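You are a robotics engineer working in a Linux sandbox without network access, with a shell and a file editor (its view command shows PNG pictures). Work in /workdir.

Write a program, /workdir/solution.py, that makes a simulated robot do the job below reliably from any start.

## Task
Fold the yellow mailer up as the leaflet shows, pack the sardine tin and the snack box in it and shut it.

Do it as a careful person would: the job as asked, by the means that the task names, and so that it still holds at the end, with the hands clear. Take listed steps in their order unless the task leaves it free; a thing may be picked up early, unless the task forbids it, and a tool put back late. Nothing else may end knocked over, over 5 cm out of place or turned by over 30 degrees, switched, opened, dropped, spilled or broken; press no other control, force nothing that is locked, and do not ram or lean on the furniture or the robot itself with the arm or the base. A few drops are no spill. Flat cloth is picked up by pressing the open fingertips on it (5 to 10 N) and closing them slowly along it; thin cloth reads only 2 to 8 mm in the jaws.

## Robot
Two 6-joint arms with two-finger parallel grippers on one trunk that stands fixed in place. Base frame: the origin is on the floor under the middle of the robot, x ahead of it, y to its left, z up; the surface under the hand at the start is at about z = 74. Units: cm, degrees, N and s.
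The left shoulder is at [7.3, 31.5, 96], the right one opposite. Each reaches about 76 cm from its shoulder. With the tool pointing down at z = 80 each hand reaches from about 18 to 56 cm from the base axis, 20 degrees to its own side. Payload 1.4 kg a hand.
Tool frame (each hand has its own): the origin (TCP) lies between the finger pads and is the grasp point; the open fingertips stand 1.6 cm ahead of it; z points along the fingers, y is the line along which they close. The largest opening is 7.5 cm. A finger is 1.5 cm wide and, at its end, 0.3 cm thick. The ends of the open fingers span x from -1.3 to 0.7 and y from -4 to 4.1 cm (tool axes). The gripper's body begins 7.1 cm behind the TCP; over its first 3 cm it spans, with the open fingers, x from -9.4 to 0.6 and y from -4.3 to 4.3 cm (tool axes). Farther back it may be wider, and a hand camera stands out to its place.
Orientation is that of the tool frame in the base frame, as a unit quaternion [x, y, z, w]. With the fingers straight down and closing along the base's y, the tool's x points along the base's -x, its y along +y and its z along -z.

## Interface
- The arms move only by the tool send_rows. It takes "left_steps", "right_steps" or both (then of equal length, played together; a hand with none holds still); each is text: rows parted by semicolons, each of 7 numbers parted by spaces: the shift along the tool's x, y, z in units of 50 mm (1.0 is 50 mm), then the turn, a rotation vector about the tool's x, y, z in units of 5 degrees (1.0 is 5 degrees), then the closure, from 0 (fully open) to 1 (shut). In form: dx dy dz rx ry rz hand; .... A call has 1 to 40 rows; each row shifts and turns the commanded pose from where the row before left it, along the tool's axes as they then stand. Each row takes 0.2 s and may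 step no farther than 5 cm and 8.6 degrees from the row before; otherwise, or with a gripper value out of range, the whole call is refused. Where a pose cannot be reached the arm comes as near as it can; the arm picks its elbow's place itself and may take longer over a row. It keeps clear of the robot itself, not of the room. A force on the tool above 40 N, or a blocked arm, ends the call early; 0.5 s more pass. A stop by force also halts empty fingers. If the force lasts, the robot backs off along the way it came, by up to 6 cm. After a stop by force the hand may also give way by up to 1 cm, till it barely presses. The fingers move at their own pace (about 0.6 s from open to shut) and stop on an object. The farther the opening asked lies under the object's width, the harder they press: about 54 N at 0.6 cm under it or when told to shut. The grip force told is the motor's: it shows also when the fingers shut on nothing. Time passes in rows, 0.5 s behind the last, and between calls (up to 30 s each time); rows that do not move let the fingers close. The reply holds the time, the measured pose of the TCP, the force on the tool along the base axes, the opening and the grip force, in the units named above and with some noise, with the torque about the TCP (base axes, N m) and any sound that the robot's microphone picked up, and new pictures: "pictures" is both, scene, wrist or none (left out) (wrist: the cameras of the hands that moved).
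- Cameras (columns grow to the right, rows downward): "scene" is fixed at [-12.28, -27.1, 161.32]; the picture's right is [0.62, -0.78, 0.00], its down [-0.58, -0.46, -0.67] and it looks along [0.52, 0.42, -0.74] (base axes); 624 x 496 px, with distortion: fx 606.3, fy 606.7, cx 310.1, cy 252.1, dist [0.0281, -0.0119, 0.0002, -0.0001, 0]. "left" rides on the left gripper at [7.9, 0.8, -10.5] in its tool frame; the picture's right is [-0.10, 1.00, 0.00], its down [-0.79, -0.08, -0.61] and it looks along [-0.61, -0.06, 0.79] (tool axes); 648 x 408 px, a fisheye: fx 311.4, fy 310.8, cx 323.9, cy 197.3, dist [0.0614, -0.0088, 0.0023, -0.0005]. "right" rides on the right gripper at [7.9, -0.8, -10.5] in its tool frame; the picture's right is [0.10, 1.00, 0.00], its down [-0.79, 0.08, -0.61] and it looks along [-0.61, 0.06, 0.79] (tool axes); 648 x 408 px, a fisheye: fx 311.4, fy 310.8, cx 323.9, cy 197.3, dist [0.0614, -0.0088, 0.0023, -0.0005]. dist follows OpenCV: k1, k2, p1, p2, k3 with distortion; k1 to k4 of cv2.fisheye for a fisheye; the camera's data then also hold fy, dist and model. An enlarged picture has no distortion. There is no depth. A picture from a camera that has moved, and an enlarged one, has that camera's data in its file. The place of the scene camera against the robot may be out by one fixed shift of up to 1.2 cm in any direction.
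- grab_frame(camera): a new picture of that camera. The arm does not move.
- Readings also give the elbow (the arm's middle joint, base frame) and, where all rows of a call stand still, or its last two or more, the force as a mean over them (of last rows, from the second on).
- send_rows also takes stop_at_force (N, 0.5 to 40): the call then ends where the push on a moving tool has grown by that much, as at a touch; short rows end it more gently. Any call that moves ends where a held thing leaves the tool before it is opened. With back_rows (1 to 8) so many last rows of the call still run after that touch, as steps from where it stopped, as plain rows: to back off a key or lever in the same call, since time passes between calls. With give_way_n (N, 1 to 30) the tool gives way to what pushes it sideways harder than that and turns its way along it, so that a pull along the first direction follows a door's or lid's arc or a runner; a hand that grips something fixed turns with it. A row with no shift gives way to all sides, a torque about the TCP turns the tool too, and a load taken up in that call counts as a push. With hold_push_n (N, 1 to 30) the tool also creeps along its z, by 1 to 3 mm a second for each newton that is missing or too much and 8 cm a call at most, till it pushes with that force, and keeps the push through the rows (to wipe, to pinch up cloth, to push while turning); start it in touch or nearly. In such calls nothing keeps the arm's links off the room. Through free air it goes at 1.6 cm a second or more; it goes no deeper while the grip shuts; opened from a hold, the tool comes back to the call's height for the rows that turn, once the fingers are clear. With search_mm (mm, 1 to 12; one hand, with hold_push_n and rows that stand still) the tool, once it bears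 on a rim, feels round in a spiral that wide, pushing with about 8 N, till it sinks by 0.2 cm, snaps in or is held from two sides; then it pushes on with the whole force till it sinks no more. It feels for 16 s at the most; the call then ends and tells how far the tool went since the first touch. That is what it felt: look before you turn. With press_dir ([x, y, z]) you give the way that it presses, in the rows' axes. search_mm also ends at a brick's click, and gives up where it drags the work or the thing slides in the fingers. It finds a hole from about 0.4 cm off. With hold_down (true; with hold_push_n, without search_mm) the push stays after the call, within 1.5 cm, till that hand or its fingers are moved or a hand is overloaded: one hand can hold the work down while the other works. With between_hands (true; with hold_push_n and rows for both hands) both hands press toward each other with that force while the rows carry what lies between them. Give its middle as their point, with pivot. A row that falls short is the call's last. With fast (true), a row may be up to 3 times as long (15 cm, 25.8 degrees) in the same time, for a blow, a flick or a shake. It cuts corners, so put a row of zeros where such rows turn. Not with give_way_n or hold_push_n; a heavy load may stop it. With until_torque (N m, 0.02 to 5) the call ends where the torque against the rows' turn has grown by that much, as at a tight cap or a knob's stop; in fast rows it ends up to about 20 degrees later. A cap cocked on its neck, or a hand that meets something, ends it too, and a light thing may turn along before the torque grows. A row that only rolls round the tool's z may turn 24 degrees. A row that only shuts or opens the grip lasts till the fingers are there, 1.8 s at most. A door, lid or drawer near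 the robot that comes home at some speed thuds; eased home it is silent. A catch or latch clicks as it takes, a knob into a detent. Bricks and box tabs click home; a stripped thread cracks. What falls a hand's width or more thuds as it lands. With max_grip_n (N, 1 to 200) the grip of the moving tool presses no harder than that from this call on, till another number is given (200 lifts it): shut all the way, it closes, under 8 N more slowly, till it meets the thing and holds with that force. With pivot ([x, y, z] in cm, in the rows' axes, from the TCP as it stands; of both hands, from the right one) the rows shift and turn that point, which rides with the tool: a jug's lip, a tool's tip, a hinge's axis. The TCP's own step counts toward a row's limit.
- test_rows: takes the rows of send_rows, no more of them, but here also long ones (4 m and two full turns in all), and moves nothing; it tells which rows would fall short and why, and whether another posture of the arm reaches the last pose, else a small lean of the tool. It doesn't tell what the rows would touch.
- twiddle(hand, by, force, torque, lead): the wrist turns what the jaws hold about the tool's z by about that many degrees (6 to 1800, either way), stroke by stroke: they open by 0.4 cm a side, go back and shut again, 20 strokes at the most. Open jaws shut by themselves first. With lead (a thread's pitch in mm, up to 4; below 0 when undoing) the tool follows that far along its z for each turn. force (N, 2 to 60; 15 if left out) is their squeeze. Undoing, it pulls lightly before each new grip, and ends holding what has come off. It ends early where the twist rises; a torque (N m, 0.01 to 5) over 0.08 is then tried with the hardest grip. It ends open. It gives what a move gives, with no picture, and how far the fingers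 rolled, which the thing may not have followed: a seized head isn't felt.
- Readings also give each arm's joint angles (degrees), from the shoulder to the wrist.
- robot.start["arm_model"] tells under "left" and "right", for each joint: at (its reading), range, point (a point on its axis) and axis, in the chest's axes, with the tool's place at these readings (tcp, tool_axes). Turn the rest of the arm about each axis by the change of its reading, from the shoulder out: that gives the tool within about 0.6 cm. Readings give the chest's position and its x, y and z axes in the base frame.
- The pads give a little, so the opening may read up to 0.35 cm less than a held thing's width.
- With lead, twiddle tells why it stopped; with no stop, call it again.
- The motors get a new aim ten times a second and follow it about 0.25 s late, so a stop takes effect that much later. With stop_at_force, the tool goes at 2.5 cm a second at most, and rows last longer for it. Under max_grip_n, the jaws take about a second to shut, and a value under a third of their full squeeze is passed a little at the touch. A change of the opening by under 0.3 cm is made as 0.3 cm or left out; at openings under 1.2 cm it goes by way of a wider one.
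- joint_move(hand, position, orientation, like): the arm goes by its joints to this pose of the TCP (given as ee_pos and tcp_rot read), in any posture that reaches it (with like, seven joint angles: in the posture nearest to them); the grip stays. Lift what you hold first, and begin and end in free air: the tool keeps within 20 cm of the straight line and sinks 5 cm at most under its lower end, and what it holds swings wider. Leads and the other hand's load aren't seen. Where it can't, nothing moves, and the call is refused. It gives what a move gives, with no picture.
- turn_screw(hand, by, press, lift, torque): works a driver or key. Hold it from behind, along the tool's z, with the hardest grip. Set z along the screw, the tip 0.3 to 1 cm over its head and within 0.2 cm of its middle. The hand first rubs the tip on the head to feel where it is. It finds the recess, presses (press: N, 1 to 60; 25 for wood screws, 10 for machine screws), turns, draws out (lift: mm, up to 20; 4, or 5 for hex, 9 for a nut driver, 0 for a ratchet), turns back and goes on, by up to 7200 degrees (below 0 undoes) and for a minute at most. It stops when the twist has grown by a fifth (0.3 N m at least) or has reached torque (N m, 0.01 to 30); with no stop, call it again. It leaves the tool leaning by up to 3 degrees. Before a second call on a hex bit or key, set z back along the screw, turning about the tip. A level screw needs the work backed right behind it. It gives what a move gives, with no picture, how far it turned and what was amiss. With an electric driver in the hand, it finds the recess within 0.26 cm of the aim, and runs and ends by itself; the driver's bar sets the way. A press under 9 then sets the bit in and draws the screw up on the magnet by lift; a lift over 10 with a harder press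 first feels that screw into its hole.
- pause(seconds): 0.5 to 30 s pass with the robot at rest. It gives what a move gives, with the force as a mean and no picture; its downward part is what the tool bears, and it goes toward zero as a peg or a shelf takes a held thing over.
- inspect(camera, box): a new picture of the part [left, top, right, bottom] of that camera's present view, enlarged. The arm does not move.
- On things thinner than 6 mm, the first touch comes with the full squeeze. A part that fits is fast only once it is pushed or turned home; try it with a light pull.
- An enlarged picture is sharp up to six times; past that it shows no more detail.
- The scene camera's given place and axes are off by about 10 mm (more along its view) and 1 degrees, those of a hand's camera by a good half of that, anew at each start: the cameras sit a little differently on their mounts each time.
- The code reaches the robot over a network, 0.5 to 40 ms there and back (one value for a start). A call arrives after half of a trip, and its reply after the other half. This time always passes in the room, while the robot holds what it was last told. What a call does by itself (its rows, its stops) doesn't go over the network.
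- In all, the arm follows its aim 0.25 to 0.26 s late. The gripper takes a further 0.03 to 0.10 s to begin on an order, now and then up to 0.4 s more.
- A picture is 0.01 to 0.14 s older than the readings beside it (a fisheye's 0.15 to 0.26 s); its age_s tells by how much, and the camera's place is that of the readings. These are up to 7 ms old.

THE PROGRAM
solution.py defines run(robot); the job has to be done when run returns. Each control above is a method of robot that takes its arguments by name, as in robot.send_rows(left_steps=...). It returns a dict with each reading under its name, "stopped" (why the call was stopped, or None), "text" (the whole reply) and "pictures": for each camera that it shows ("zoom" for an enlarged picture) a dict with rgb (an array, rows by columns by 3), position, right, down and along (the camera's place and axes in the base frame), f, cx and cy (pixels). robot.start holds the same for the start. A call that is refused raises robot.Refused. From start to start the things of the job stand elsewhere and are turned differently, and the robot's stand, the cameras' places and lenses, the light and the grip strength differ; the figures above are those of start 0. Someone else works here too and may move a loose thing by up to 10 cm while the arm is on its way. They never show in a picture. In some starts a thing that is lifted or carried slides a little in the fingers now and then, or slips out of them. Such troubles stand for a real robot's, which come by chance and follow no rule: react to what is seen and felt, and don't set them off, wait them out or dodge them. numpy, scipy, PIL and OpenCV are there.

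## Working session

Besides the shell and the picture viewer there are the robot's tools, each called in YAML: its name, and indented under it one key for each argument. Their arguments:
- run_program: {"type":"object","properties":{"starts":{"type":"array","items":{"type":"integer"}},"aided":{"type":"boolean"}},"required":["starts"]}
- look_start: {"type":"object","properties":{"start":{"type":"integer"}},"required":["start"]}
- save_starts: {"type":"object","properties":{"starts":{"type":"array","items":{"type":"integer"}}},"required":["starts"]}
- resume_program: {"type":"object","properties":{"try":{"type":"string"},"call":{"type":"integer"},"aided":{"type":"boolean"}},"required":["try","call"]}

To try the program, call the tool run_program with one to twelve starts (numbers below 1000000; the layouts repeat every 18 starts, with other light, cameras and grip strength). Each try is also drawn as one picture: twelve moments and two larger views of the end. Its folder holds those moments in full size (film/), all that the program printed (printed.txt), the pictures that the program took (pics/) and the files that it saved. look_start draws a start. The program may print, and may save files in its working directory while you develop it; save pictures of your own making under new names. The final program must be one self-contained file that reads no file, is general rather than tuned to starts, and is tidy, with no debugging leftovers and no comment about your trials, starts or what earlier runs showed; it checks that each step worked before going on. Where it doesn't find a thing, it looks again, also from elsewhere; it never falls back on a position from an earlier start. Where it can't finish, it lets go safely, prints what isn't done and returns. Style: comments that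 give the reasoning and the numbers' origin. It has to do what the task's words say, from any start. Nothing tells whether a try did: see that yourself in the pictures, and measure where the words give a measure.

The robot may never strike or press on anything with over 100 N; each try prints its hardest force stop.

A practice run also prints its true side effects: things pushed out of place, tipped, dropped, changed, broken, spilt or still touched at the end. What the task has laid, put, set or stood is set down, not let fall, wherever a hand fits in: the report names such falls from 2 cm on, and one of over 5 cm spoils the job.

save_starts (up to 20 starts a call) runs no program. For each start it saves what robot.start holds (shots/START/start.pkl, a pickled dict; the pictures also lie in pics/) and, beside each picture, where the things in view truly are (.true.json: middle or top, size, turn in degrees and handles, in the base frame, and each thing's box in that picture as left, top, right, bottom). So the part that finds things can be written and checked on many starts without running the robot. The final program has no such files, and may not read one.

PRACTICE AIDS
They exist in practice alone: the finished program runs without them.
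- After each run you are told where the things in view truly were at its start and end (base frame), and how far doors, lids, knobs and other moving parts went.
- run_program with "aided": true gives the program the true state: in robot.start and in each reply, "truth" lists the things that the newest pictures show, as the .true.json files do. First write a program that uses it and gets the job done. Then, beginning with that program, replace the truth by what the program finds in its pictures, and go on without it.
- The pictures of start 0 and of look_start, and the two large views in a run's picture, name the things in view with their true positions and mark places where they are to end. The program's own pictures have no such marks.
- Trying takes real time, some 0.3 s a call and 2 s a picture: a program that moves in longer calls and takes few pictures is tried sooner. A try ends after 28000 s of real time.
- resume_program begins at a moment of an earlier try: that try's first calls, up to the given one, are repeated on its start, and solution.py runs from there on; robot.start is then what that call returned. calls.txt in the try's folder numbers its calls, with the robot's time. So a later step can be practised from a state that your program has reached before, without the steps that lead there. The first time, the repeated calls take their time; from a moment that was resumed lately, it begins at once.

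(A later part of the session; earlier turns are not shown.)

```bash
cd /workdir && sed -n 420,815p src/p5_job.py
```

```text
            for force in forces:
                self.go(arm, side_grip(gap, 0.8, press=force, pt=PALM), step=0.3, still=2)

        for front, hardest in ((87, 20), (84, 23), (89, 25), (86, 25)):
            self.follow()
            self.go(self.holder, self.held(front))
            self.go(arm, side_grip(0, 1.2), still=2, max_grip_n=200)
            if not 0.65 < arm.opening < 1.05:
                raise Trouble(f"the {arm.name} wall doesn't fold double")
            self.jaws(arm, 0, 10)
            press(0, 10, 17)
            press(1.4, 14, hardest)         # the pads' friction would take up half of the push
            self.go(arm, side_grip(1.4, 1.6), step=0.5)
            if self.clicks:
                return
        raise Trouble(f"the {arm.name} tabs don't click")

    def fold_wing(self, arm):
        self.hold_for(arm, 40.5)
        self.locate(arm, "lid")
        aside = way([2, 22, 12], across(65), 5)
        self.travel(arm, [beside(), aside])
        ways = [wing_push(*row) for row in WING_PUSH]
        self.reach(arm, ways[0])
        self.go(arm, ways[1:], step=1.5)
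        self.go(arm, wing_pinch(3.2), step=1, still=1)
        self.jaws(arm, 1.7, 20)
        self.wait(4)
        self.jaws(arm, 3.2)
        self.follow()
        self.go(arm, [wing_push(*row) for row in WING_RELEASE], step=1)
        self.go(arm, aside)
        self.angles[arm.name + " wing"] = 85            # between a wing that took its bend (93) and one that didn't
        self.follow()
        self.travel(arm, beside())
        self.carry(40.5, -1.5, -6)
        self.let_go()
        # From its own side the wing shows against the lid; the other hand sees it against the room.
        self.locate(self.other(arm), arm.name + " wing", spread=15)
        self.travel(self.other(arm), beside())
        self.require(arm.name + " wing", 83)

    def place_backstop(self, arm):
        """Its wrist can't swing far behind the mailer: one that stands turned that way is nudged straight."""
        ways = [way([10, 19, 8], slanted(20), 0), backstop().moved(pose([3, 14, 1])), backstop().moved(pose([3, 0, 0.5])), backstop()]
        for swing in range(0, 45, 3):
            path = self.placed({arm: [w.moved(about(backstop().point, rot(z=swing))) for w in ways]})[arm]
            if min(arm.margin(w) for w in path) > 8:
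                break
        self.travel(arm, beside())
        self.fly(arm, path[:-1])
        self.settle({arm: path[-1]}, step=1)
        self.backstop = path

    def remove_backstop(self, arm):
        self.fly(arm, self.backstop[-2::-1])
        self.travel(arm, beside())

    def prop_mailer(self, arm):
        """The other hand becomes the backstop, and this one looks how the lid stands."""
        prop = self.other(arm)
        if self.backstop is None:
            self.place_backstop(prop)
        self.locate(arm, "lid", "tuck")
        if abs(self.where(prop)[0] - backstop().point[0]) > 1.2 or self.where(prop)[2] > 5:
            self.rest(arm)
            if self.where(prop)[2] < 5:
                self.remove_backstop(prop)
            self.place_backstop(prop)
            self.locate(arm, "lid", "tuck")

    def fold_tuck(self, arm):
        """It is only bent so far that it stays at 40 degrees: what holds the lid shut is this flap's spring."""
        self.prop_mailer(arm)
        self.travel(arm, [tuck_grip(0, 4, 7).moved(pose([-5, 3, 0])), tuck_grip(0, 4, 5)])
        self.reach(arm, tuck_grip(0, 4))
        self.jaws(arm, 0, 30)
        if not 0.1 < arm.opening < 0.5:
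            raise Trouble("the tuck flap is not between the fingers")
        self.go(arm, [tuck_grip(angle).but(torque=[0, -angle / 400, 0]) for angle in (20, 40, 60, 80)], turn=4)
        self.wait(3)
        self.go(arm, [tuck_grip(60), tuck_grip(44)], turn=4)
        self.jaws(arm, 3)
        self.go(arm, tuck_grip(44, 3, 9))
        self.angles["tuck"] = 41

    def shut(self, arm):
        self.prop_mailer(arm)
        if self.box[0, 3] < 32:         # a lid that won't go down draws the mailer nearer at each try
            raise Trouble("the mailer is too near the bench's edge")
        if 35 < self.angles["lid"] < 72:
            self.reopen(arm)
        if self.angles["lid"] < 10 and self.angles["tuck"] > 52:
            self.ease_lid(arm)
        if self.angles["lid"] < 72:
            self.tuck_in(arm, self.other(arm))
        self.require("lid", 72)         # with its flap outside, it springs back to about 55 degrees
        self.travel(arm, lid_press(0, 12))
        self.reach(arm, lid_press(0, 10))
        for press in (6, 14):
            self.go(arm, lid_press(press), step=1, still=2)
        height = self.where(arm)[2]
        self.go(arm, lid_press(0, 9))
        self.remove_backstop(self.other(arm))
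        if height > 7.3:            # a shut lid's top is 6.6 cm high
            raise Trouble("the lid doesn't go down")
        self.angles.update(lid=90, tuck=90)
        self.locate(arm, "lid")
        self.require("lid", 79)

    def ease_lid(self, arm):
        """A flap that has been bent far is too soft to draw an unbent lid along, so the lid is bent first."""
        self.travel(arm, [way([-3, 8, 26], slanted(45, 25, -30), 7.5), edge_push(0, 2, 8)])
        self.reach(arm, edge_push(0, 1.5))
        # Pushed mostly from above, the mailer neither slides nor tips.
        self.go(arm, [edge_push(lid).but(force=[ahead, 0, -down]) for lid, ahead, down in
                      ((0, -1, 9), (10, -1.5, 10), (20, 0, 9), (35, 1, 6), (52, 1, 5))], step=0.7)
        self.wait(2)
        self.go(arm, [edge_push(35), edge_push(15, 1), edge_push(15, 1, 8)], step=1.5)
        self.angles["lid"] = 20
        self.prop_mailer(arm)

    def reopen(self, arm):
        """A lid that has been down gives way too readily for its flap to be bent, so it is bent back first."""
        lid, tuck = self.angles["lid"], self.angles["tuck"]
        self.travel(arm, [way([-9, 6, 22], across(25, -35), 7.5), edge_lift(lid, tuck, 2, 5)])
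        self.reach(arm, edge_lift(lid, tuck, 2))
        self.go(arm, [edge_lift(a, tuck - (lid - a) / 8) for a in np.linspace(lid, -15, 6)], step=1.5)
        self.wait(5)
        self.go(arm, [edge_lift(10, tuck, 1, 1), edge_lift(20, tuck, 3, 5)])
        self.angles["lid"] = 20
        self.prop_mailer(arm)

    def tuck_in(self, arm, prop):
        """The flap's end passes inside the front wall only if it is bent by 105 degrees or more."""
        box, propped, stop = self.box, apply(inv(self.box) @ prop.true(), TIP)[0], prop.aim

        def push(w, **options):
            """The backstop meets the push; as far as it yields, the mailer has moved."""
            self.box = box @ pose([max(0, apply(inv(box) @ prop.true(), TIP)[0] - propped), 0, 0])
            self.settle({arm: w.moved(self.box), prop: stop.but(force=-max(0, w.force[0]) * box[:3, 0])},
                        **{"tries": 2, "within": 0.45, "gain": 0.6, "step": 1, "turn": 4, **options})

        lid, tuck = (np.clip(self.angles[name], *span) for name, span in (("lid", (0, 40)), ("tuck", (41, 80))))
        self.travel(arm, [way([-3, 8, 26], slanted(45, 25, -30), 7.5), tuck_push(lid, tuck, -28, 7.5, 3)])
        self.reach(arm, tuck_push(lid, tuck, -28, 7.5, 1))
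        self.angles.update(lid=50, tuck=60)         # as they spring back if this goes wrong
        for a, b, *hand in TUCK_PUSH:           # creases that are bent already have less far to go, and are softer
            w = tuck_push(np.interp(a, [0, 44], [lid, 44]), np.interp(b, [41, 106], [tuck, 106]), *hand)
            push(w.but(force=tuck_force(a, b) * (0.6 if lid > 10 else 1)), tries=3 if b > 90 else 2)
        # Wherever the fingertip lies on it, the flap is bent by 112 degrees once that is 11.2 cm from the lid's crease.
        for tuck in (107, 116, 122, 128):
            push(corner_pinch(45, tuck), tries=1)
            tip = self.where(arm, arm.aim.pt) - HINGE
            if tuck > 110 and length(tip[::2]) < 11.2:
                break
        # Held so, the corner swings down till the fingertip is just over the front wall.
        pinched, arm.trim = arm.aim.but(T=inv(self.box) @ arm.true()), np.zeros(6)
        for angle in np.linspace(0, np.degrees(np.arctan2(tip[2], -tip[0])) - 3, 4)[1:]:
            push(pinched.moved(about(HINGE, rot(y=-angle))))
        for row in DRIVE:
            push(lid_drive(*row))
        arm.trim = np.zeros(6)
        self.move({arm: arm.aim.but(force=[0, 0, 0]).moved(pose([0, 0, 9]))}, step=1.5)
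        self.angles.update(lid=86, tuck=90)
        self.locate(arm, "lid", "tuck")

    # ---- the goods

    def hunt(self, item, views=()):
        """Finds the item in these pictures, or else by looking round, first where it was last."""
        found = [f for f in (find_item(view, item) for view in views) if f]
        last = 0 if item.frame is None else item.frame[1, 3]
        for y in sorted((sign * y for y in LOOKOUTS for sign in (1, -1)), key=lambda y: abs(y - 7 * np.sign(y) - last)):
            if not found:
                found = [f for f in (find_item(view, item) for view in (self.look_out(y), self.look_from_scene())) if f]
        if not found:
            raise Trouble(f"the {item.name} is not to be seen")
        item.frame = min(found, key=lambda f: f[1])[0]

    def awkward(self, arm, ways):
        """Infinite if a pose is out of reach or at the robot's body; else the more the hand may hit, the higher."""
        corners = np.concatenate([apply(w.T, HAND_CORNERS) for w in ways])
        margin = min(arm.margin(w) for w in ways)
        if margin < 4 or (corners[:, 0] + 9 * (np.abs(corners[:, 1]) > 42)).min() < 17.5:
            return np.inf
        low = corners[(corners[:, 2] < TABLE + 12) & (corners[:, 0] > 30)]           # nearer by, what isn't bench is air
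        return 10 / margin + (1 - map_coordinates(self.free, [low[:, 0] - MAP_X[0], low[:, 1] - MAP_Y[0]], order=1)).sum()

    def slide(self, item):
        """An item that no hand can take is drawn nearer by the fingertips."""
        top = item.frame[:3, 3] + [0, 0, 2]
        arm = self.left if top[1] > 0 else self.right
        shift = np.array([46, 24 * arm.sign, top[2]]) - top
        shift *= min(1, 14 / length(shift))
        choices = []
        for lean in (0, 20, 42):
            for roll in (0, 45, -45, 90, -90):
                touch = way(top, self.viewpoint(arm, top, -lean, 0, 0, 0).T[:3, :3] @ rot(z=roll), 2.2)
                choices.append([touch.moved(pose(d)) for d in ([0, 0, 7], [0, 0, 0.7], [0, 0, 0], shift, shift + [0, 0, 7])])
        ways = min(choices, key=lambda ways: self.awkward(arm, ways))
        if self.awkward(arm, ways) == np.inf:
            raise Trouble(f"the {item.name} is out of reach")
        self.fly(arm, ways[0])
        seen = find_item(self.look(arm), item, expected=True)
        if seen and length(seen[0][:2, 3] - top[:2]) > 1:
            item.frame = seen[0]
            return
        self.settle({arm: ways[1]})
        self.move({arm: ways[2].but(force=[0, 0, -4])}, step=0.2)
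        self.move({arm: ways[3].but(force=[0, 0, -4])}, step=1)
        self.move({arm: [ways[3], ways[4]]})
        item.frame = pose(shift) @ item.frame
        self.hunt(item, [self.look(arm)])

    def pick(self, item):
        """Takes the item by its long sides and gives the arm and its lean, or None if it has to try again."""
        def grasp(turn, lean, back):
            """Drawn back, the hand also stands off to its camera's side, which brings the item to the picture's middle."""
            w = way([0, 0, 0.55 + 0.6 * sind(lean)], rot(z=turn) @ along(0, -lean), 7.5).moved(item.frame)
            return w.but(T=w.T @ pose([np.interp(back, [3.5, 5.5, 11], [0, 1.5, 3]), 0, -back]))

        cost, arm, turn, lean = min(((self.awkward(arm, [grasp(turn, lean, back) for back in (0, 11)]) + abs(lean - 15) / 30 - arm.sign,
                                      arm, turn, lean) for arm in self.arms for turn in (0, 180) for lean in (0, 15, 24, 33, 42)),
                                    key=lambda choice: choice[0])
        if cost == np.inf:
            return self.slide(item)
        self.rest(self.other(arm))
        for back in (11, 5.5):          # it may have been moved while the arm was on its way
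            self.fly(arm, grasp(turn, lean, back))
            seen = find_item(self.look(arm), item, expected=True)
            if not seen:
                self.rest(arm)
                return self.hunt(item, [self.look(arm)])
            change = inv(item.frame) @ seen[0]
            item.frame = seen[0] @ flat(0, 0, 180 * (change[0, 0] < 0), 0)
            if length(change[:2, 3]) > 3 or abs(change[0, 1]) > sind(12):
                return None
        self.settle({arm: grasp(turn, lean, 3.5)})
        self.settle({arm: grasp(turn, lean, 0)}, step=1.5)
        self.jaws(arm, 0, item.grip)
        if abs(arm.opening - item.width + 0.1) < 0.4:
            return arm, lean
        self.release(arm, 7.5)

    def release(self, arm, gap):
        self.jaws(arm, gap)
        up = arm.aim.but(force=[0, 0, 0]).moved(pose([0, 0, 8]))
        self.move({arm: up if arm.margin(up) > 4 else up.but(T=arm.aim.T @ pose([0, 0, -8]))})

    def deliver(self, item, route):
        """Carries the item along route(arm, lean) and sets it down at its end. Gives the arm that did."""
        held = next(filter(None, (self.pick(item) for _ in range(8))), None)
        if not held:
            raise Trouble(f"the {item.name} can't be got hold of")
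        arm, (*path, down) = held[0], route(*held)
        arm.trim = np.zeros(6)
        try:
            self.move({arm: [arm.aim.moved(pose([0, 0, CARRY]))] + path}, step=2.5, turn=5)
            self.settle({arm: path[-1]})
            self.settle({arm: down.moved(pose([0, 0, 1.1]))}, step=1.5)
            self.move({arm: down.but(force=[0, 0, -2])}, step=0.4, still=1)
            if arm.opening < item.width - 0.6:
                raise Trouble(f"the {item.name} has slipped out")
        except Trouble:
            if arm.opening > item.width - 0.6:      # still held: it is set down on whatever is under it
                with suppress(Trouble):
                    self.move({arm: arm.aim.moved(pose([0, 0, TABLE + 0.5 - arm.aim.point[2]]))}, step=0.5, stop_at_force=6)
            raise
        finally:
            item.frame = flat(*arm.aim.point[:2], heading(arm.aim.T))
            self.release(arm, item.width + 0.7)
        return arm

    def park(self, item, y):
        """The left hand lays it on the free bench to the far left. What it can't reach is first put in the middle."""
        def bare(x):
            return self.free[int(x - 7 - MAP_X[0]):int(x + 11 - MAP_X[0]), int(y - 5 - MAP_Y[0]):int(y + 6 - MAP_Y[0])].mean()

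        def route(arm, lean):
            """Passing the shoulder, a leaning hand turns so that its camera keeps off the robot's body."""
            x = max(range(30, 41), key=lambda x: bare(x) - 0.002 * abs(x - 33))
            points = [(36, 25, CARRY, -1.2 * lean), (x, 38, CARRY, -1.2 * lean), (x, y, CARRY, 0), (x, y, 0, 0)]
            return [way([px, py, TABLE + 0.3 + z], rot(z=turn) @ along(0, -lean))
                    for px, py, z, turn in (points if arm is self.left else [(38, -2, CARRY, 0), (38, -2, 0.1, 0)])]

        for _ in range(3):
            if self.deliver(item, route) is self.left:
                return
        raise Trouble(f"the {item.name} stays in the way")

    def pack(self, item, level):
        def route(arm, lean):
            places = (-3, 30, CARRY), (-2.5, 19, 9), (-2, 0, 9), (0, 0, 9), (0, 0, level + 0.3)
            return self.placed({arm: [way(place, across(lean, -4)) for place in places]})[arm]

        def packed():
            """Whether its colour covers 15 square cm inside the walls; lying free, it shows 30 to 45."""
            view = self.locate(self.left, "lid")
            cells = [[x, y, level + 2] for x in np.arange(-5.5, 6, 0.5) for y in np.arange(-9, 9.5, 0.5)]
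            self.shown = view.at(getattr(view, item.colour) > 0.33, apply(self.box, cells)).sum() / 4  # DEV
            return view.at(getattr(view, item.colour) > 0.33, apply(self.box, cells)).sum() / 4 > 15

        if self.holder:
            self.carry(40, -3, 0)
            self.let_go()
        self.rest(self.right)
        if not packed():
            self.rest(self.left)
            arm = self.deliver(item, route)
            self.travel(arm, [way([-4, 0, 13], across(20, -4)), beside()])
            self.rest(self.right)
            if not packed():
                raise Trouble(f"the {item.name} is not in the mailer")

    # ---- all in order

    def measure_room(self):
        """How far the bench is free: ahead, to the left and to the right."""
        cells = np.stack(np.meshgrid(MAP_X, MAP_Y, indexing="ij"), -1)
        bare = seen = 0
        for view in self.views:         # the steeper a view, the more it counts
            weight = 1 / (1 + (length(cells - view.camera[:2, 3]) / (view.camera[2, 3] - TABLE)) ** 2)
            bare, seen = bare + weight * view.from_above(view.green), seen + weight * view.from_above(~(view.dark | view.yellow))
        free = (bare > 0.65 * seen) | (cv2.dilate(footprint(self.box).astype(np.uint8), np.ones((5, 5))) > 0)
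        for item in self.items:
            free |= length(cells - item.frame[:2, 3]) < 8.5
        free = cv2.morphologyEx(free.astype(np.float32), cv2.MORPH_CLOSE, np.ones((3, 3)))
        self.free = cv2.blur(cv2.morphologyEx(free, cv2.MORPH_OPEN, np.ones((7, 7))), (3, 3))      # narrow gaps don't count
        ahead = self.free[:, np.abs(MAP_Y) < 24].mean(1)
        aside = self.free[(MAP_X > 42) & (MAP_X < 58)].mean(0)
        self.room = {"far": min(MAP_X[(MAP_X > 56) & (ahead < 0.93)], default=MAP_X[-1]),
                     "left": min(MAP_Y[(MAP_Y > 20) & (aside < 0.85)], default=MAP_Y[-1]),
                     "right": max(MAP_Y[(MAP_Y < -20) & (aside < 0.5)], default=MAP_Y[0])}

    def prepare(self):
        self.search()
        self.survey(FIRST_VIEWS)
        for item in self.items:
            self.hunt(item, self.views[::-1])
        self.measure_room()

    def turn_blank(self):
        self.rest(*self.arms)
        self.bring(*SLANT)
        self.survey(SECOND_VIEWS)

    def steps(self):
        left, right, (tin, snack) = self.left, self.right, self.items
        return [("find the things", self.prepare), ("lay the sardine tin aside", self.park, tin, 47),
                ("lay the snack box aside", self.park, snack, 58), ("turn the blank", self.turn_blank),
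                ("raise the front wall", self.raise_front_wall),
                ("crease the back wall", self.break_back_crease), ("raise the back wall", self.raise_back_wall),
                ("fold in the right ears", self.fold_ears, right), ("lock the right wall", self.roll_side, right),
                ("fold in the left ears", self.fold_ears, left), ("lock the left wall", self.roll_side, left),
                ("pack the sardine tin", self.pack, tin, CARD), ("pack the snack box", self.pack, snack, CARD + 2),
                ("fold in the right wing", self.fold_wing, right), ("fold in the left wing", self.fold_wing, left),
                ("fold in the tuck flap", self.fold_tuck, left), ("shut the lid", self.shut, left)]

    def withdraw(self, arm):
        """From wherever a step broke off: the push ends, the jaws let go, and the hand backs out along its fingers."""
        if 0.1 < arm.opening < 7:
            self.jaws(arm, min(7.5, arm.opening + 2))
        arm.trim, here = np.zeros(6), Way(arm.true(), arm.aim.gap)
        for back in (12, 8, 4, 0) if here.point[2] < TABLE + 19 else ():
            with suppress(Trouble):
                self.move({arm: here.but(T=pose([0, 0, back / 3]) @ here.T @ pose([0, 0, -back]))}, step=1.5, max_grip_n=200)
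                break
        with suppress(Trouble):
            self.rest(arm)

    def attempt(self, what, step, *arguments):
        for _ in range(6):
            try:
                step(*arguments)
                return True
            except Trouble as trouble:
                print(f"Trying to {what}: {trouble}.")
                if self.holder and not 0.1 < self.holder.opening < 0.5:
                    self.holder = None
                for arm in self.arms:
                    if arm is not self.holder:
                        self.withdraw(arm)
        return False

    def run(self):
        steps = self.steps()
        while steps and self.attempt(*steps[0]):
            steps.pop(0)
        for arm in self.arms:
            self.withdraw(arm)
        print("Not done: " + ", ".join(what for what, *_ in steps) if steps else "The mailer is packed and shut.")


def run(robot):
    Job(robot).run()
```

```bash
cd /workdir && cat src/p2_box.py src/p4_ways.py
```

```text
# ---------------------------------------------------------------- the mailer
# Its frame: origin under the middle of the floor, X toward the lid, Y to the left. The sizes
# are measured on the flat blank; a crease turns about the middle of the card's thickness.

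CARD = 0.3
HALF_X, RIM, LID_CREASE, TUCK_CREASE = 6.15, 6.4, 12.44, 24.36


def symmetric(half):
    return half + [(x, -y) for x, y in half[::-1] if y]


# name: (parent, a point of the crease, direction away from the crease, outline)
PANELS = {
    "floor": (None, (0, 0), (1, 0), symmetric([(-HALF_X, 10.32), (HALF_X, 10.32)])),
    "front": ("floor", (-HALF_X, 0), (-1, 0),
              symmetric([(-11.31, 0), (-11.45, 0.55), (-11.85, 0.95), (-12.4, 1.1), (-12.4, 10.03), (-HALF_X, 10.03)])),
    "back": ("floor", (HALF_X, 0), (1, 0), symmetric([(HALF_X, 10.03), (LID_CREASE, 10.03)])),
    "lid": ("back", (LID_CREASE, 0), (1, 0), symmetric([(LID_CREASE, 9.25), (TUCK_CREASE, 9.25)])),
    "tuck": ("lid", (TUCK_CREASE, 0), (1, 0),
             symmetric([(TUCK_CREASE, 8.76), (28.0, 8.75), (28.75, 8.57), (29.49, 8.09), (29.93, 7.4), (30.12, 6.65)])),
}
SIDE_PANELS = {
    "front ear": ("front", (-HALF_X, 10), [(-12.19, 10), (-11.96, 13.25), (-10.6, 15.71), (-6.85, 15.71),
                                           (-6.47, 15.35), (-6.47, 10)]),
    "back ear": ("back", (HALF_X, 10), [(6.47, 10), (6.47, 15.35), (6.85, 15.71), (10.66, 15.71), (12.04, 13.25),
                                        (12.25, 10)]),
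    "outer": ("floor", (0, 10.32), [(-6.3, 10.32), (-6.3, 16.65), (6.3, 16.65), (6.3, 10.32)]),
    "top": ("outer", (0, 16.63), [(-5.87, 16.63), (-5.87, 17.31), (5.87, 17.31), (5.87, 16.63)]),
    "inner": ("top", (0, 17.31), [(-5.87, 17.31), (-5.57, 23.37), (-4.55, 23.37), (-4.4, 23.75), (-2.1, 23.75),
                                  (-1.95, 23.37), (1.95, 23.37), (2.1, 23.75), (4.4, 23.75), (4.55, 23.37),
                                  (5.57, 23.37), (5.87, 17.31)]),
    "wing": ("lid", (LID_CREASE, 9.21), [(12.7, 9.21), (12.9, 10.15), (13.29, 11.03), (13.99, 11.91), (15.04, 12.86),
                                         (16.49, 13.85), (17.8, 14.59), (21.88, 14.59), (23.74, 9.21)]),
}
PANELS.update({f"{side} {name}": (f"{side} {parent}" if parent in SIDE_PANELS else parent, (x, sign * y), (0, sign),
                                  [(a, sign * b) for a, b in outline])
               for side, sign in (("left", 1), ("right", -1))
               for name, (parent, (x, y), outline) in SIDE_PANELS.items()})


def fold(angles):
    """For each panel, the motion that takes it from its place in the flat blank to its folded place."""
    placed = {None: np.eye(4)}
    for name, (parent, crease, (dx, dy), _) in PANELS.items():
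        a = angles.get(name, 0)
        placed[name] = placed[parent] @ about([*crease, CARD / 2], rot(a * dy, -a * dx)) if a else placed[parent]
    return placed


def on_panel(name, angles, x, y, off=0.0):
    """The point (x, y) of the flat blank when folded, off cm away from the panel's outer face."""
    return apply(fold(angles)[name], [x, y, -off])


# ---------------------------------------------------------------- strokes
# All in the mailer's frame and for the left hand; the right hand's are their mirror images.

def across(lean=0.0, pitch=0.0):
    """Jaws closing along X. The wrist leans to the hand's own side and, by pitch, toward the lid."""
    return rot(y=pitch) @ rot(-lean) @ rot(z=-90) @ DOWN


def along(lean=0.0, pitch=0.0):
    """The same with the jaws closing along Y."""
    return rot(-lean) @ rot(y=pitch) @ DOWN


def slanted(elevation, azimuth=0.0, spin=0.0):
    """Fingers coming in low from the side, the wrist swung toward the front by azimuth."""
    return rot(z=azimuth) @ along(90 - elevation) @ rot(z=-spin)


def finger(gap, side, x=0.1):
    """The inner edge of one finger's end. For across, side 1 is the finger nearer the lid."""
    return [x, side * gap / 2, 1.6]


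def rolled(angle):
    """The floor tipped up about the back crease."""
    return about([HALF_X, 0, CARD / 2], rot(y=angle))


def heeled(y):
    """The mailer tipped toward the hand's own side, about the line at y, till the far side's edge is 4.5 cm high."""
    return about([0, y, 0], rot(-np.degrees(4.5 / (y + 23.75))))


def overlook(swing, y=0, distance=20):
    """The camera looks at the whole mailer from 30 cm away, from the side and by swing from the front."""
    return way([1, y, 5], rot(z=swing) @ across(28), 7.5, pt=[-2, 0, distance]).but(pt=TIP)


def beside():
    """High beside the mailer: the way from one stroke to the next leads through here."""
    return way([-2, 27, 14], rot(z=30) @ across(30), 3)


def pinch(pitch, x=-5.4, z=CARD, gap=7.5, press=0):
    """One fingertip on the floor next to the front crease, the other beyond the front wall's edge."""
    return way([x, 3, z], across(0, pitch), gap, [0, 0, -press], finger(gap, 1))


def wall_grip(angle, gap=None, back=0.0):
    """The front wall between the pads. The hand leans to its own side to leave the middle free."""
    return way([-HALF_X, 4.2 + back * sind(42), 2.55 + back * cosd(42)], across(42), gap).moved(
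        about([-HALF_X, 0, CARD / 2], rot(y=angle - 90)))


def lid_push(angle, r, y, off, elevation, azimuth):
    """Shut fingers behind the lid, r cm from the back crease."""
    return way(on_panel("back", {"back": angle}, HALF_X + r, y, off), slanted(elevation, azimuth), 0)


# They go in flat under the wing and stand up as the lid comes over; the last column is the
# angle to which the holding hand leans the front wall meanwhile, to keep out of the lid's way.
LID_PUSH = [(50, 15, 9.8, 1.5, 17, 0, 105), (75, 14.3, 8.8, 1, 20, 3, 105), (100, 13, 8, 0.7, 28, 6, 90),
            (115, 12, 7.5, 0.6, 40, 8, 75), (128, 11, 7.5, 0.5, 52, 10, 60), (138, 9.6, 7.5, 0.4, 58, 10, 50),
            (147, 8.5, 7.5, 0.3, 62, 10, 46)]


def back_ear_push(wall, angle, u, r, off, azimuth):
    """Shut fingers on the back ear, u cm from its crease and r cm above the floor."""
    point = on_panel("left back ear", {"back": wall, "left back ear": angle}, HALF_X + r, 10 + u, off)
    return way(point, slanted(30, azimuth, 10), 0)


def front_ear_push(angle, u, off, azimuth):
    point = on_panel("left front ear", {"front": 90, "left front ear": angle}, -HALF_X - 3, 10 + u, off)
    return way(point, slanted(42, azimuth, -90), 0)


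# A crease keeps a little over half of its greatest bend, so the ears go to 160 to stay at 90.
# The back ear is pushed low down, where the push doesn't bend its wall back.
BACK_EAR = [(0, 8, 1.5, 1.8, 2), (0, 4.2, 1.5, 1.8, 2), (30, 4.2, 1.5, 0.8, 10), (60, 4.2, 1.5, 0.6, 18),
            (90, 4.2, 1.4, 0.4, 25), (120, 4.2, 1.4, 0.3, 28), (145, 4.3, 1.4, 0.4, 30), (160, 4.4, 1.4, 0.5, 32)]
FRONT_EAR = [(0, 8, 1.6, 5), (0, 4, 1.6, 5), (30, 4.1, 0.6, 5), (60, 4.2, 0.6, 3), (90, 4.2, 0.6, 0),
             (120, 4.2, 0.5, -3), (145, 4.3, 0.4, -6), (160, 4.4, 0.3, -8)]


def side_push(outer, over, u, off, lean, gap, pitch, x):
    """The leading finger under the inner wall, u cm from its crease; over is the bend of both top creases."""
    top = min(0.72 * over, 92)
    point = on_panel("left inner", {"left outer": outer, "left top": top, "left inner": over - top}, x, 17.31 + u, off)
    return way(point, along(lean, pitch), gap, [0, 0, -3 * (over > 80)], finger(gap, -1))


# The shut fingers raise the side; then they open, so that the trailing one stays outside the
# outer wall while the leading one draws the inner wall over and down.
SIDE_PUSH = [(20, 0, 4.4, 1.5, 55, 0, -22, 1), (40, 0, 4.5, 0.7, 55, 0, -28, 1.5), (65, 0, 4.6, 0.3, 52, 0, -38, 2.2),
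             (92, 0, 4.6, 0.1, 46, 3, -45, 2.5), (90, 35, 4.6, 0.1, 40, 6, -45, 2.5), (90, 65, 4.6, 0, 32, 7, -45, 2.5),
             (90, 90, 4.6, 0, 25, 7.2, -45, 2.5), (90, 112, 4.7, 0, 18, 6.5, -45, 2.5),
             (90, 135, 4.9, 0, 10, 5, -45, 2.5), (90, 152, 5.2, 0, 3, 3.8, -45, 2.5)]


def side_catch(y):
    """For a side that has been bent before: the trailing finger raises the outer wall, the other passes over."""
    return way([2.5, y, 3.8], along(52, -45), 7.5, pt=finger(7.5, 1))


def side_grip(gap, z, y=9.9, press=0, pt=TIP):
    """The jaws astride the doubled side wall, so low that the palm lies just over its top."""
    return way([2.5, y, z], along(0, -45), gap).but(force=[0, 0, -press], pt=pt)


PALM = [0.6, 0, -7.1]


def wing_push(angle, u, off, gap, lid=0, push=0):
    """The finger nearer the front leads the wing round; the lid gives way by the angle lid meanwhile."""
    point = on_panel("left wing", {"back": 88.5, "lid": lid, "left wing": angle}, LID_CREASE + 5.6, 9.21 + u, off)
    return way(point, across(72), gap, [-push * cosd(angle), -push * sind(angle), 0], finger(gap, -1))


WING_PUSH = [(0, 8, 1.6, 5), (0, 4, 1.6, 5), (20, 4.2, 0.3, 6, 13, 4), (45, 4.1, 0.3, 7, 16, 4), (70, 3.9, 0.3, 7.5, 11, 4),
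             (95, 3.8, 0.3, 7.2, 3, 4), (120, 3.8, 0.2, 6, 0, 4), (145, 4, 0.1, 4.2, 0, 4)]
# Going back, the fingertip keeps nearer the crease: should it pass the wing's edge, the pad would drag the wing open.
WING_RELEASE = [(145, 3.4, 0.1, 4.2), (120, 2.9, 0.2, 5), (95, 2.7, 0.3, 5.5), (60, 3, 1.5, 5.5)]


def wing_pinch(gap):
    """The wing and the lid between the pads."""
    return way([6.3, 5.2, 11.9], across(72), gap)


def backstop(push=0.0):
    """Shut fingers behind the back wall, so that the mailer can't slide away from the lid's hand."""
    return way([6.9, 1.2, 3.1], slanted(20), 0, [-push, 0, 0])


def lid_angles(lid, tuck=0):
    return {"back": 89.5, "lid": lid, "tuck": tuck}


def tuck_grip(angle, gap=None, back=0.0):
    """The tuck flap of the upright lid between the pads, turned to the angle."""
    lying = way([TUCK_CREASE + 3.3 + back * sind(35), 5.3 + back * cosd(35), CARD / 2], rot(y=90) @ across(55) @ rot(z=180), gap)
    return lying.moved(fold(lid_angles(0, angle))["tuck"])


HINGE = np.array([6.2, 0, 6.44])        # a point of the lid's crease


def on_tuck(lid, tuck, u=3.8, off=0.0):
    return on_panel("tuck", lid_angles(lid, tuck), TUCK_CREASE + u, -3, off)


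def tuck_push(lid, tuck, pitch, gap, off=0.0):
    """The front fingertip alone on the tuck flap."""
    return way(on_tuck(lid, tuck, off=off), across(25, pitch), gap, pt=finger(gap, -1, 0.6))


def tuck_force(lid, tuck):
    """Most of the force that both creases (up to 0.22 N m each) ask of that fingertip."""
    normal = np.interp(tuck, [41, 80, 110], [0, 16, 22]) / 3.8
    lengthwise = (np.interp(lid, [0, 20, 70], [0, 16, 22]) - normal * (3.8 + 11.92 * cosd(tuck))) / (11.92 * sind(tuck))
    return 0.75 * rot(y=-lid - tuck) @ [-normal, 0, lengthwise]


# The lid gives way while the flap bends; along these pairs of angles the fingertip doesn't slide.
# The rear finger keeps off the lid so far: it would squeeze a blunt corner out of the jaws.
TUCK_PUSH = [(10, 45, -26, 7.5), (20, 50, -23, 7.5), (29, 56, -20, 7.5), (35, 66, -17, 7.5), (39, 80, -15, 7.2),
             (42, 94, -14, 6.8), (44, 106, -13, 6.4)]


def corner_pinch(lid, tuck):
    """The front fingertip on the tuck flap and the rear one on the lid."""
    d = on_panel("lid", lid_angles(lid, tuck), TUCK_CREASE - 4.5, -3) - on_tuck(lid, tuck)
    return way(on_tuck(lid, tuck), across(25, -np.degrees(np.arctan2(d[2], d[0]))), length(d), [1.5, 0, -2], finger(length(d), -1, 0.6))


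def edge_push(lid, off=0.0, back=0.0):
    """The rear finger's pad on the lid's edge, with the tuck flap between the jaws."""
    return way(on_panel("lid", lid_angles(lid), TUCK_CREASE, -3, off), across(25, -47), 7.5, pt=[0.1, 3.75, back]).but(pt=[0.1, 3.75, 0])


def edge_lift(lid, tuck, ahead=0.0, above=0.0):
    """The front finger's pad under the end of the tuck flap."""
    return way(on_tuck(lid, tuck, 5.76) + [-ahead, 0, above], across(25, -45), 7.5, pt=[0.1, -3.75, -0.2])


def lid_drive(lid, x, z, gap, press):
    """The front fingertip waits at the rim while the hand pitches, so that the rear one takes the lid down."""
    height = CARD / 2 - (x - HALF_X) * cosd(lid - 0.5) - (z - 6.44) * sind(lid - 0.5)
    pitch = np.degrees(np.arccos(np.clip(height / gap, -1, 1))) - lid
    return way([x, -3, z], across(25, pitch), gap, [0, 0, -press], finger(gap, -1, 0.6))


DRIVE = [(75, -5.6, 7, 6, 2), (81, -6.2, 6.9, 6.3, 3), (85, -6.8, 6.6, 7.2, 3), (89, -7, 6.3, 7.5, 3)]


def lid_press(press, z=6.6):
    """Both fingertips on the shut lid, near its front edge."""
    return way([-3.5, 0, z], across(15), 2, [0, 0, -press])
```

```bash
cd /workdir && ls runs/101_start118 runs/101_start118/film && ls runs/101_start118/pics | tr '\n' ' ' && sed -n 85,182p runs/101_start118/calls.txt | tr '\n' ';'
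```

```text
runs/101_start118:
calls.txt
film
film.png
pics
printed.txt
solution.py

runs/101_start118/film:
00_0s.png
01_12s.png
02_31s.png
03_48s.png
04_66s.png
05_83s.png
06_110s.png
07_132s.png
08_156s.png
09_186s.png
10_234s.png
11_268s.png
000_left.json 000_left.png 000_right.json 000_right.png 000_scene.json 000_scene.png 001_scene.json 001_scene.png 003_left.json 003_left.png 005_right.json 005_right.png 010_left.json 010_left.png 015_right.json 015_right.png 017_scene.json 017_scene.png 020_left.json 020_left.png 024_left.json 024_left.png 028_left.json 028_left.png 031_left.json 031_left.png 036_right.json 036_right.png 040_right.json 040_right.png 044_right.json 044_right.png 047_right.json 047_right.png 054_left.json 054_left.png 057_left.json 057_left.png 078_right.json 078_right.png 081_right.json 081_right.png 102_left.json 102_left.png 105_left.json 105_left.png 123_right.json 123_right.png 144_right.json 144_right.png 149_left.json 149_left.png 152_left.json 152_left.png 156_left.json 156_left.png 161_right.json 161_right.png 166_left.json 166_left.png 169_left.json 169_left.png 173_left.json 173_left.png 178_right.json 178_right.png 183_left.json 183_left.png 186_left.json 186_left.png 189_left.json 189_left.png 195_right.json 195_right.png 199_left.json 199_left.png 203_left.json 203_left.png 206_left.json 206_left.png 211_right.json 211_right.png 216_left.json 216_left.png 219_left.json 219_left.png 222_left.json 222_left.png 228_right.json 228_right.png 232_left.json 232_left.png 235_left.json 235_left.png 239_left.json 239_left.png 85 103.7 s grab_frame;86 104.8 s send_rows;87 105.9 s send_rows;88 105.9 s grab_frame;89 106.7 s send_rows;90 107.8 s send_rows;91 109.9 s send_rows;92 110.6 s send_rows;93 116.6 s send_rows;94 117.3 s send_rows;95 118.0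 s send_rows;96 119.2 s send_rows;97 120.5 s send_rows;98 121.4 s send_rows;99 122.5 s send_rows;100 124.2 s send_rows;101 126.3 s send_rows;102 127.5 s send_rows;103 127.5 s grab_frame;104 129.7 s send_rows;105 131.6 s send_rows;106 133.9 s send_rows;107 135.0 s send_rows;108 135.7 s send_rows;109 136.4 s send_rows;110 138.0 s send_rows;111 139.3 s send_rows;112 140.6 s send_rows;113 141.9 s send_rows;114 143.3 s send_rows;115 144.3 s send_rows;116 145.4 s send_rows;117 147.5 s send_rows;118 150.2 s send_rows;119 152.3 s send_rows;120 153.5 s send_rows;121 153.5 s grab_frame;122 155.7 s send_rows;123 159.0 s send_rows;124 160.1 s send_rows;125 160.1 s grab_frame;126 161.5 s send_rows;127 162.6 s send_rows;128 162.6 s grab_frame;129 164.8 s send_rows;130 165.9 s send_rows;131 165.9 s grab_frame;132 167.3 s send_rows;133 169.8 s send_rows;134 171.9 s send_rows;135 173.0 s send_rows;136 173.0 s grab_frame;137 175.3 s send_rows;138 178.6 s send_rows;139 179.8 s send_rows;140 179.8 s grab_frame;141 181.2 s send_rows;142 182.3 s send_rows;143 182.3 s grab_frame;144 184.5 s send_rows;145 185.6 s send_rows;146 185.6 s grab_frame;147 187.0 s send_rows;148 189.3 s send_rows;149 191.6 s send_rows;150 192.7 s send_rows;151 192.7 s grab_frame;152 194.9 s send_rows;153 198.2 s send_rows;154 199.3 s send_rows;155 199.3 s grab_frame;156 200.7 s send_rows;157 201.8 s send_rows;158 201.8 s grab_frame;159 204.1 s send_rows;160 205.3 s send_rows;161 205.3 s grab_frame;162 206.7 s send_rows;163 209.0 s send_rows;164 211.1 s send_rows;165 212.2 s send_rows;166 212.2 s grab_frame;167 214.4 s send_rows;168 217.8 s send_rows;169 218.9 s send_rows;170 218.9 s grab_frame;171 220.3 s send_rows;172 221.4 s send_rows;173 221.4 s grab_frame;174 223.6 s send_rows;175 224.7 s send_rows;176 224.7 s grab_frame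;177 226.2 s send_rows;178 228.6 s send_rows;179 230.7 s send_rows;180 231.8 s send_rows;181 231.8 s grab_frame;182 234.0 s send_rows;
```

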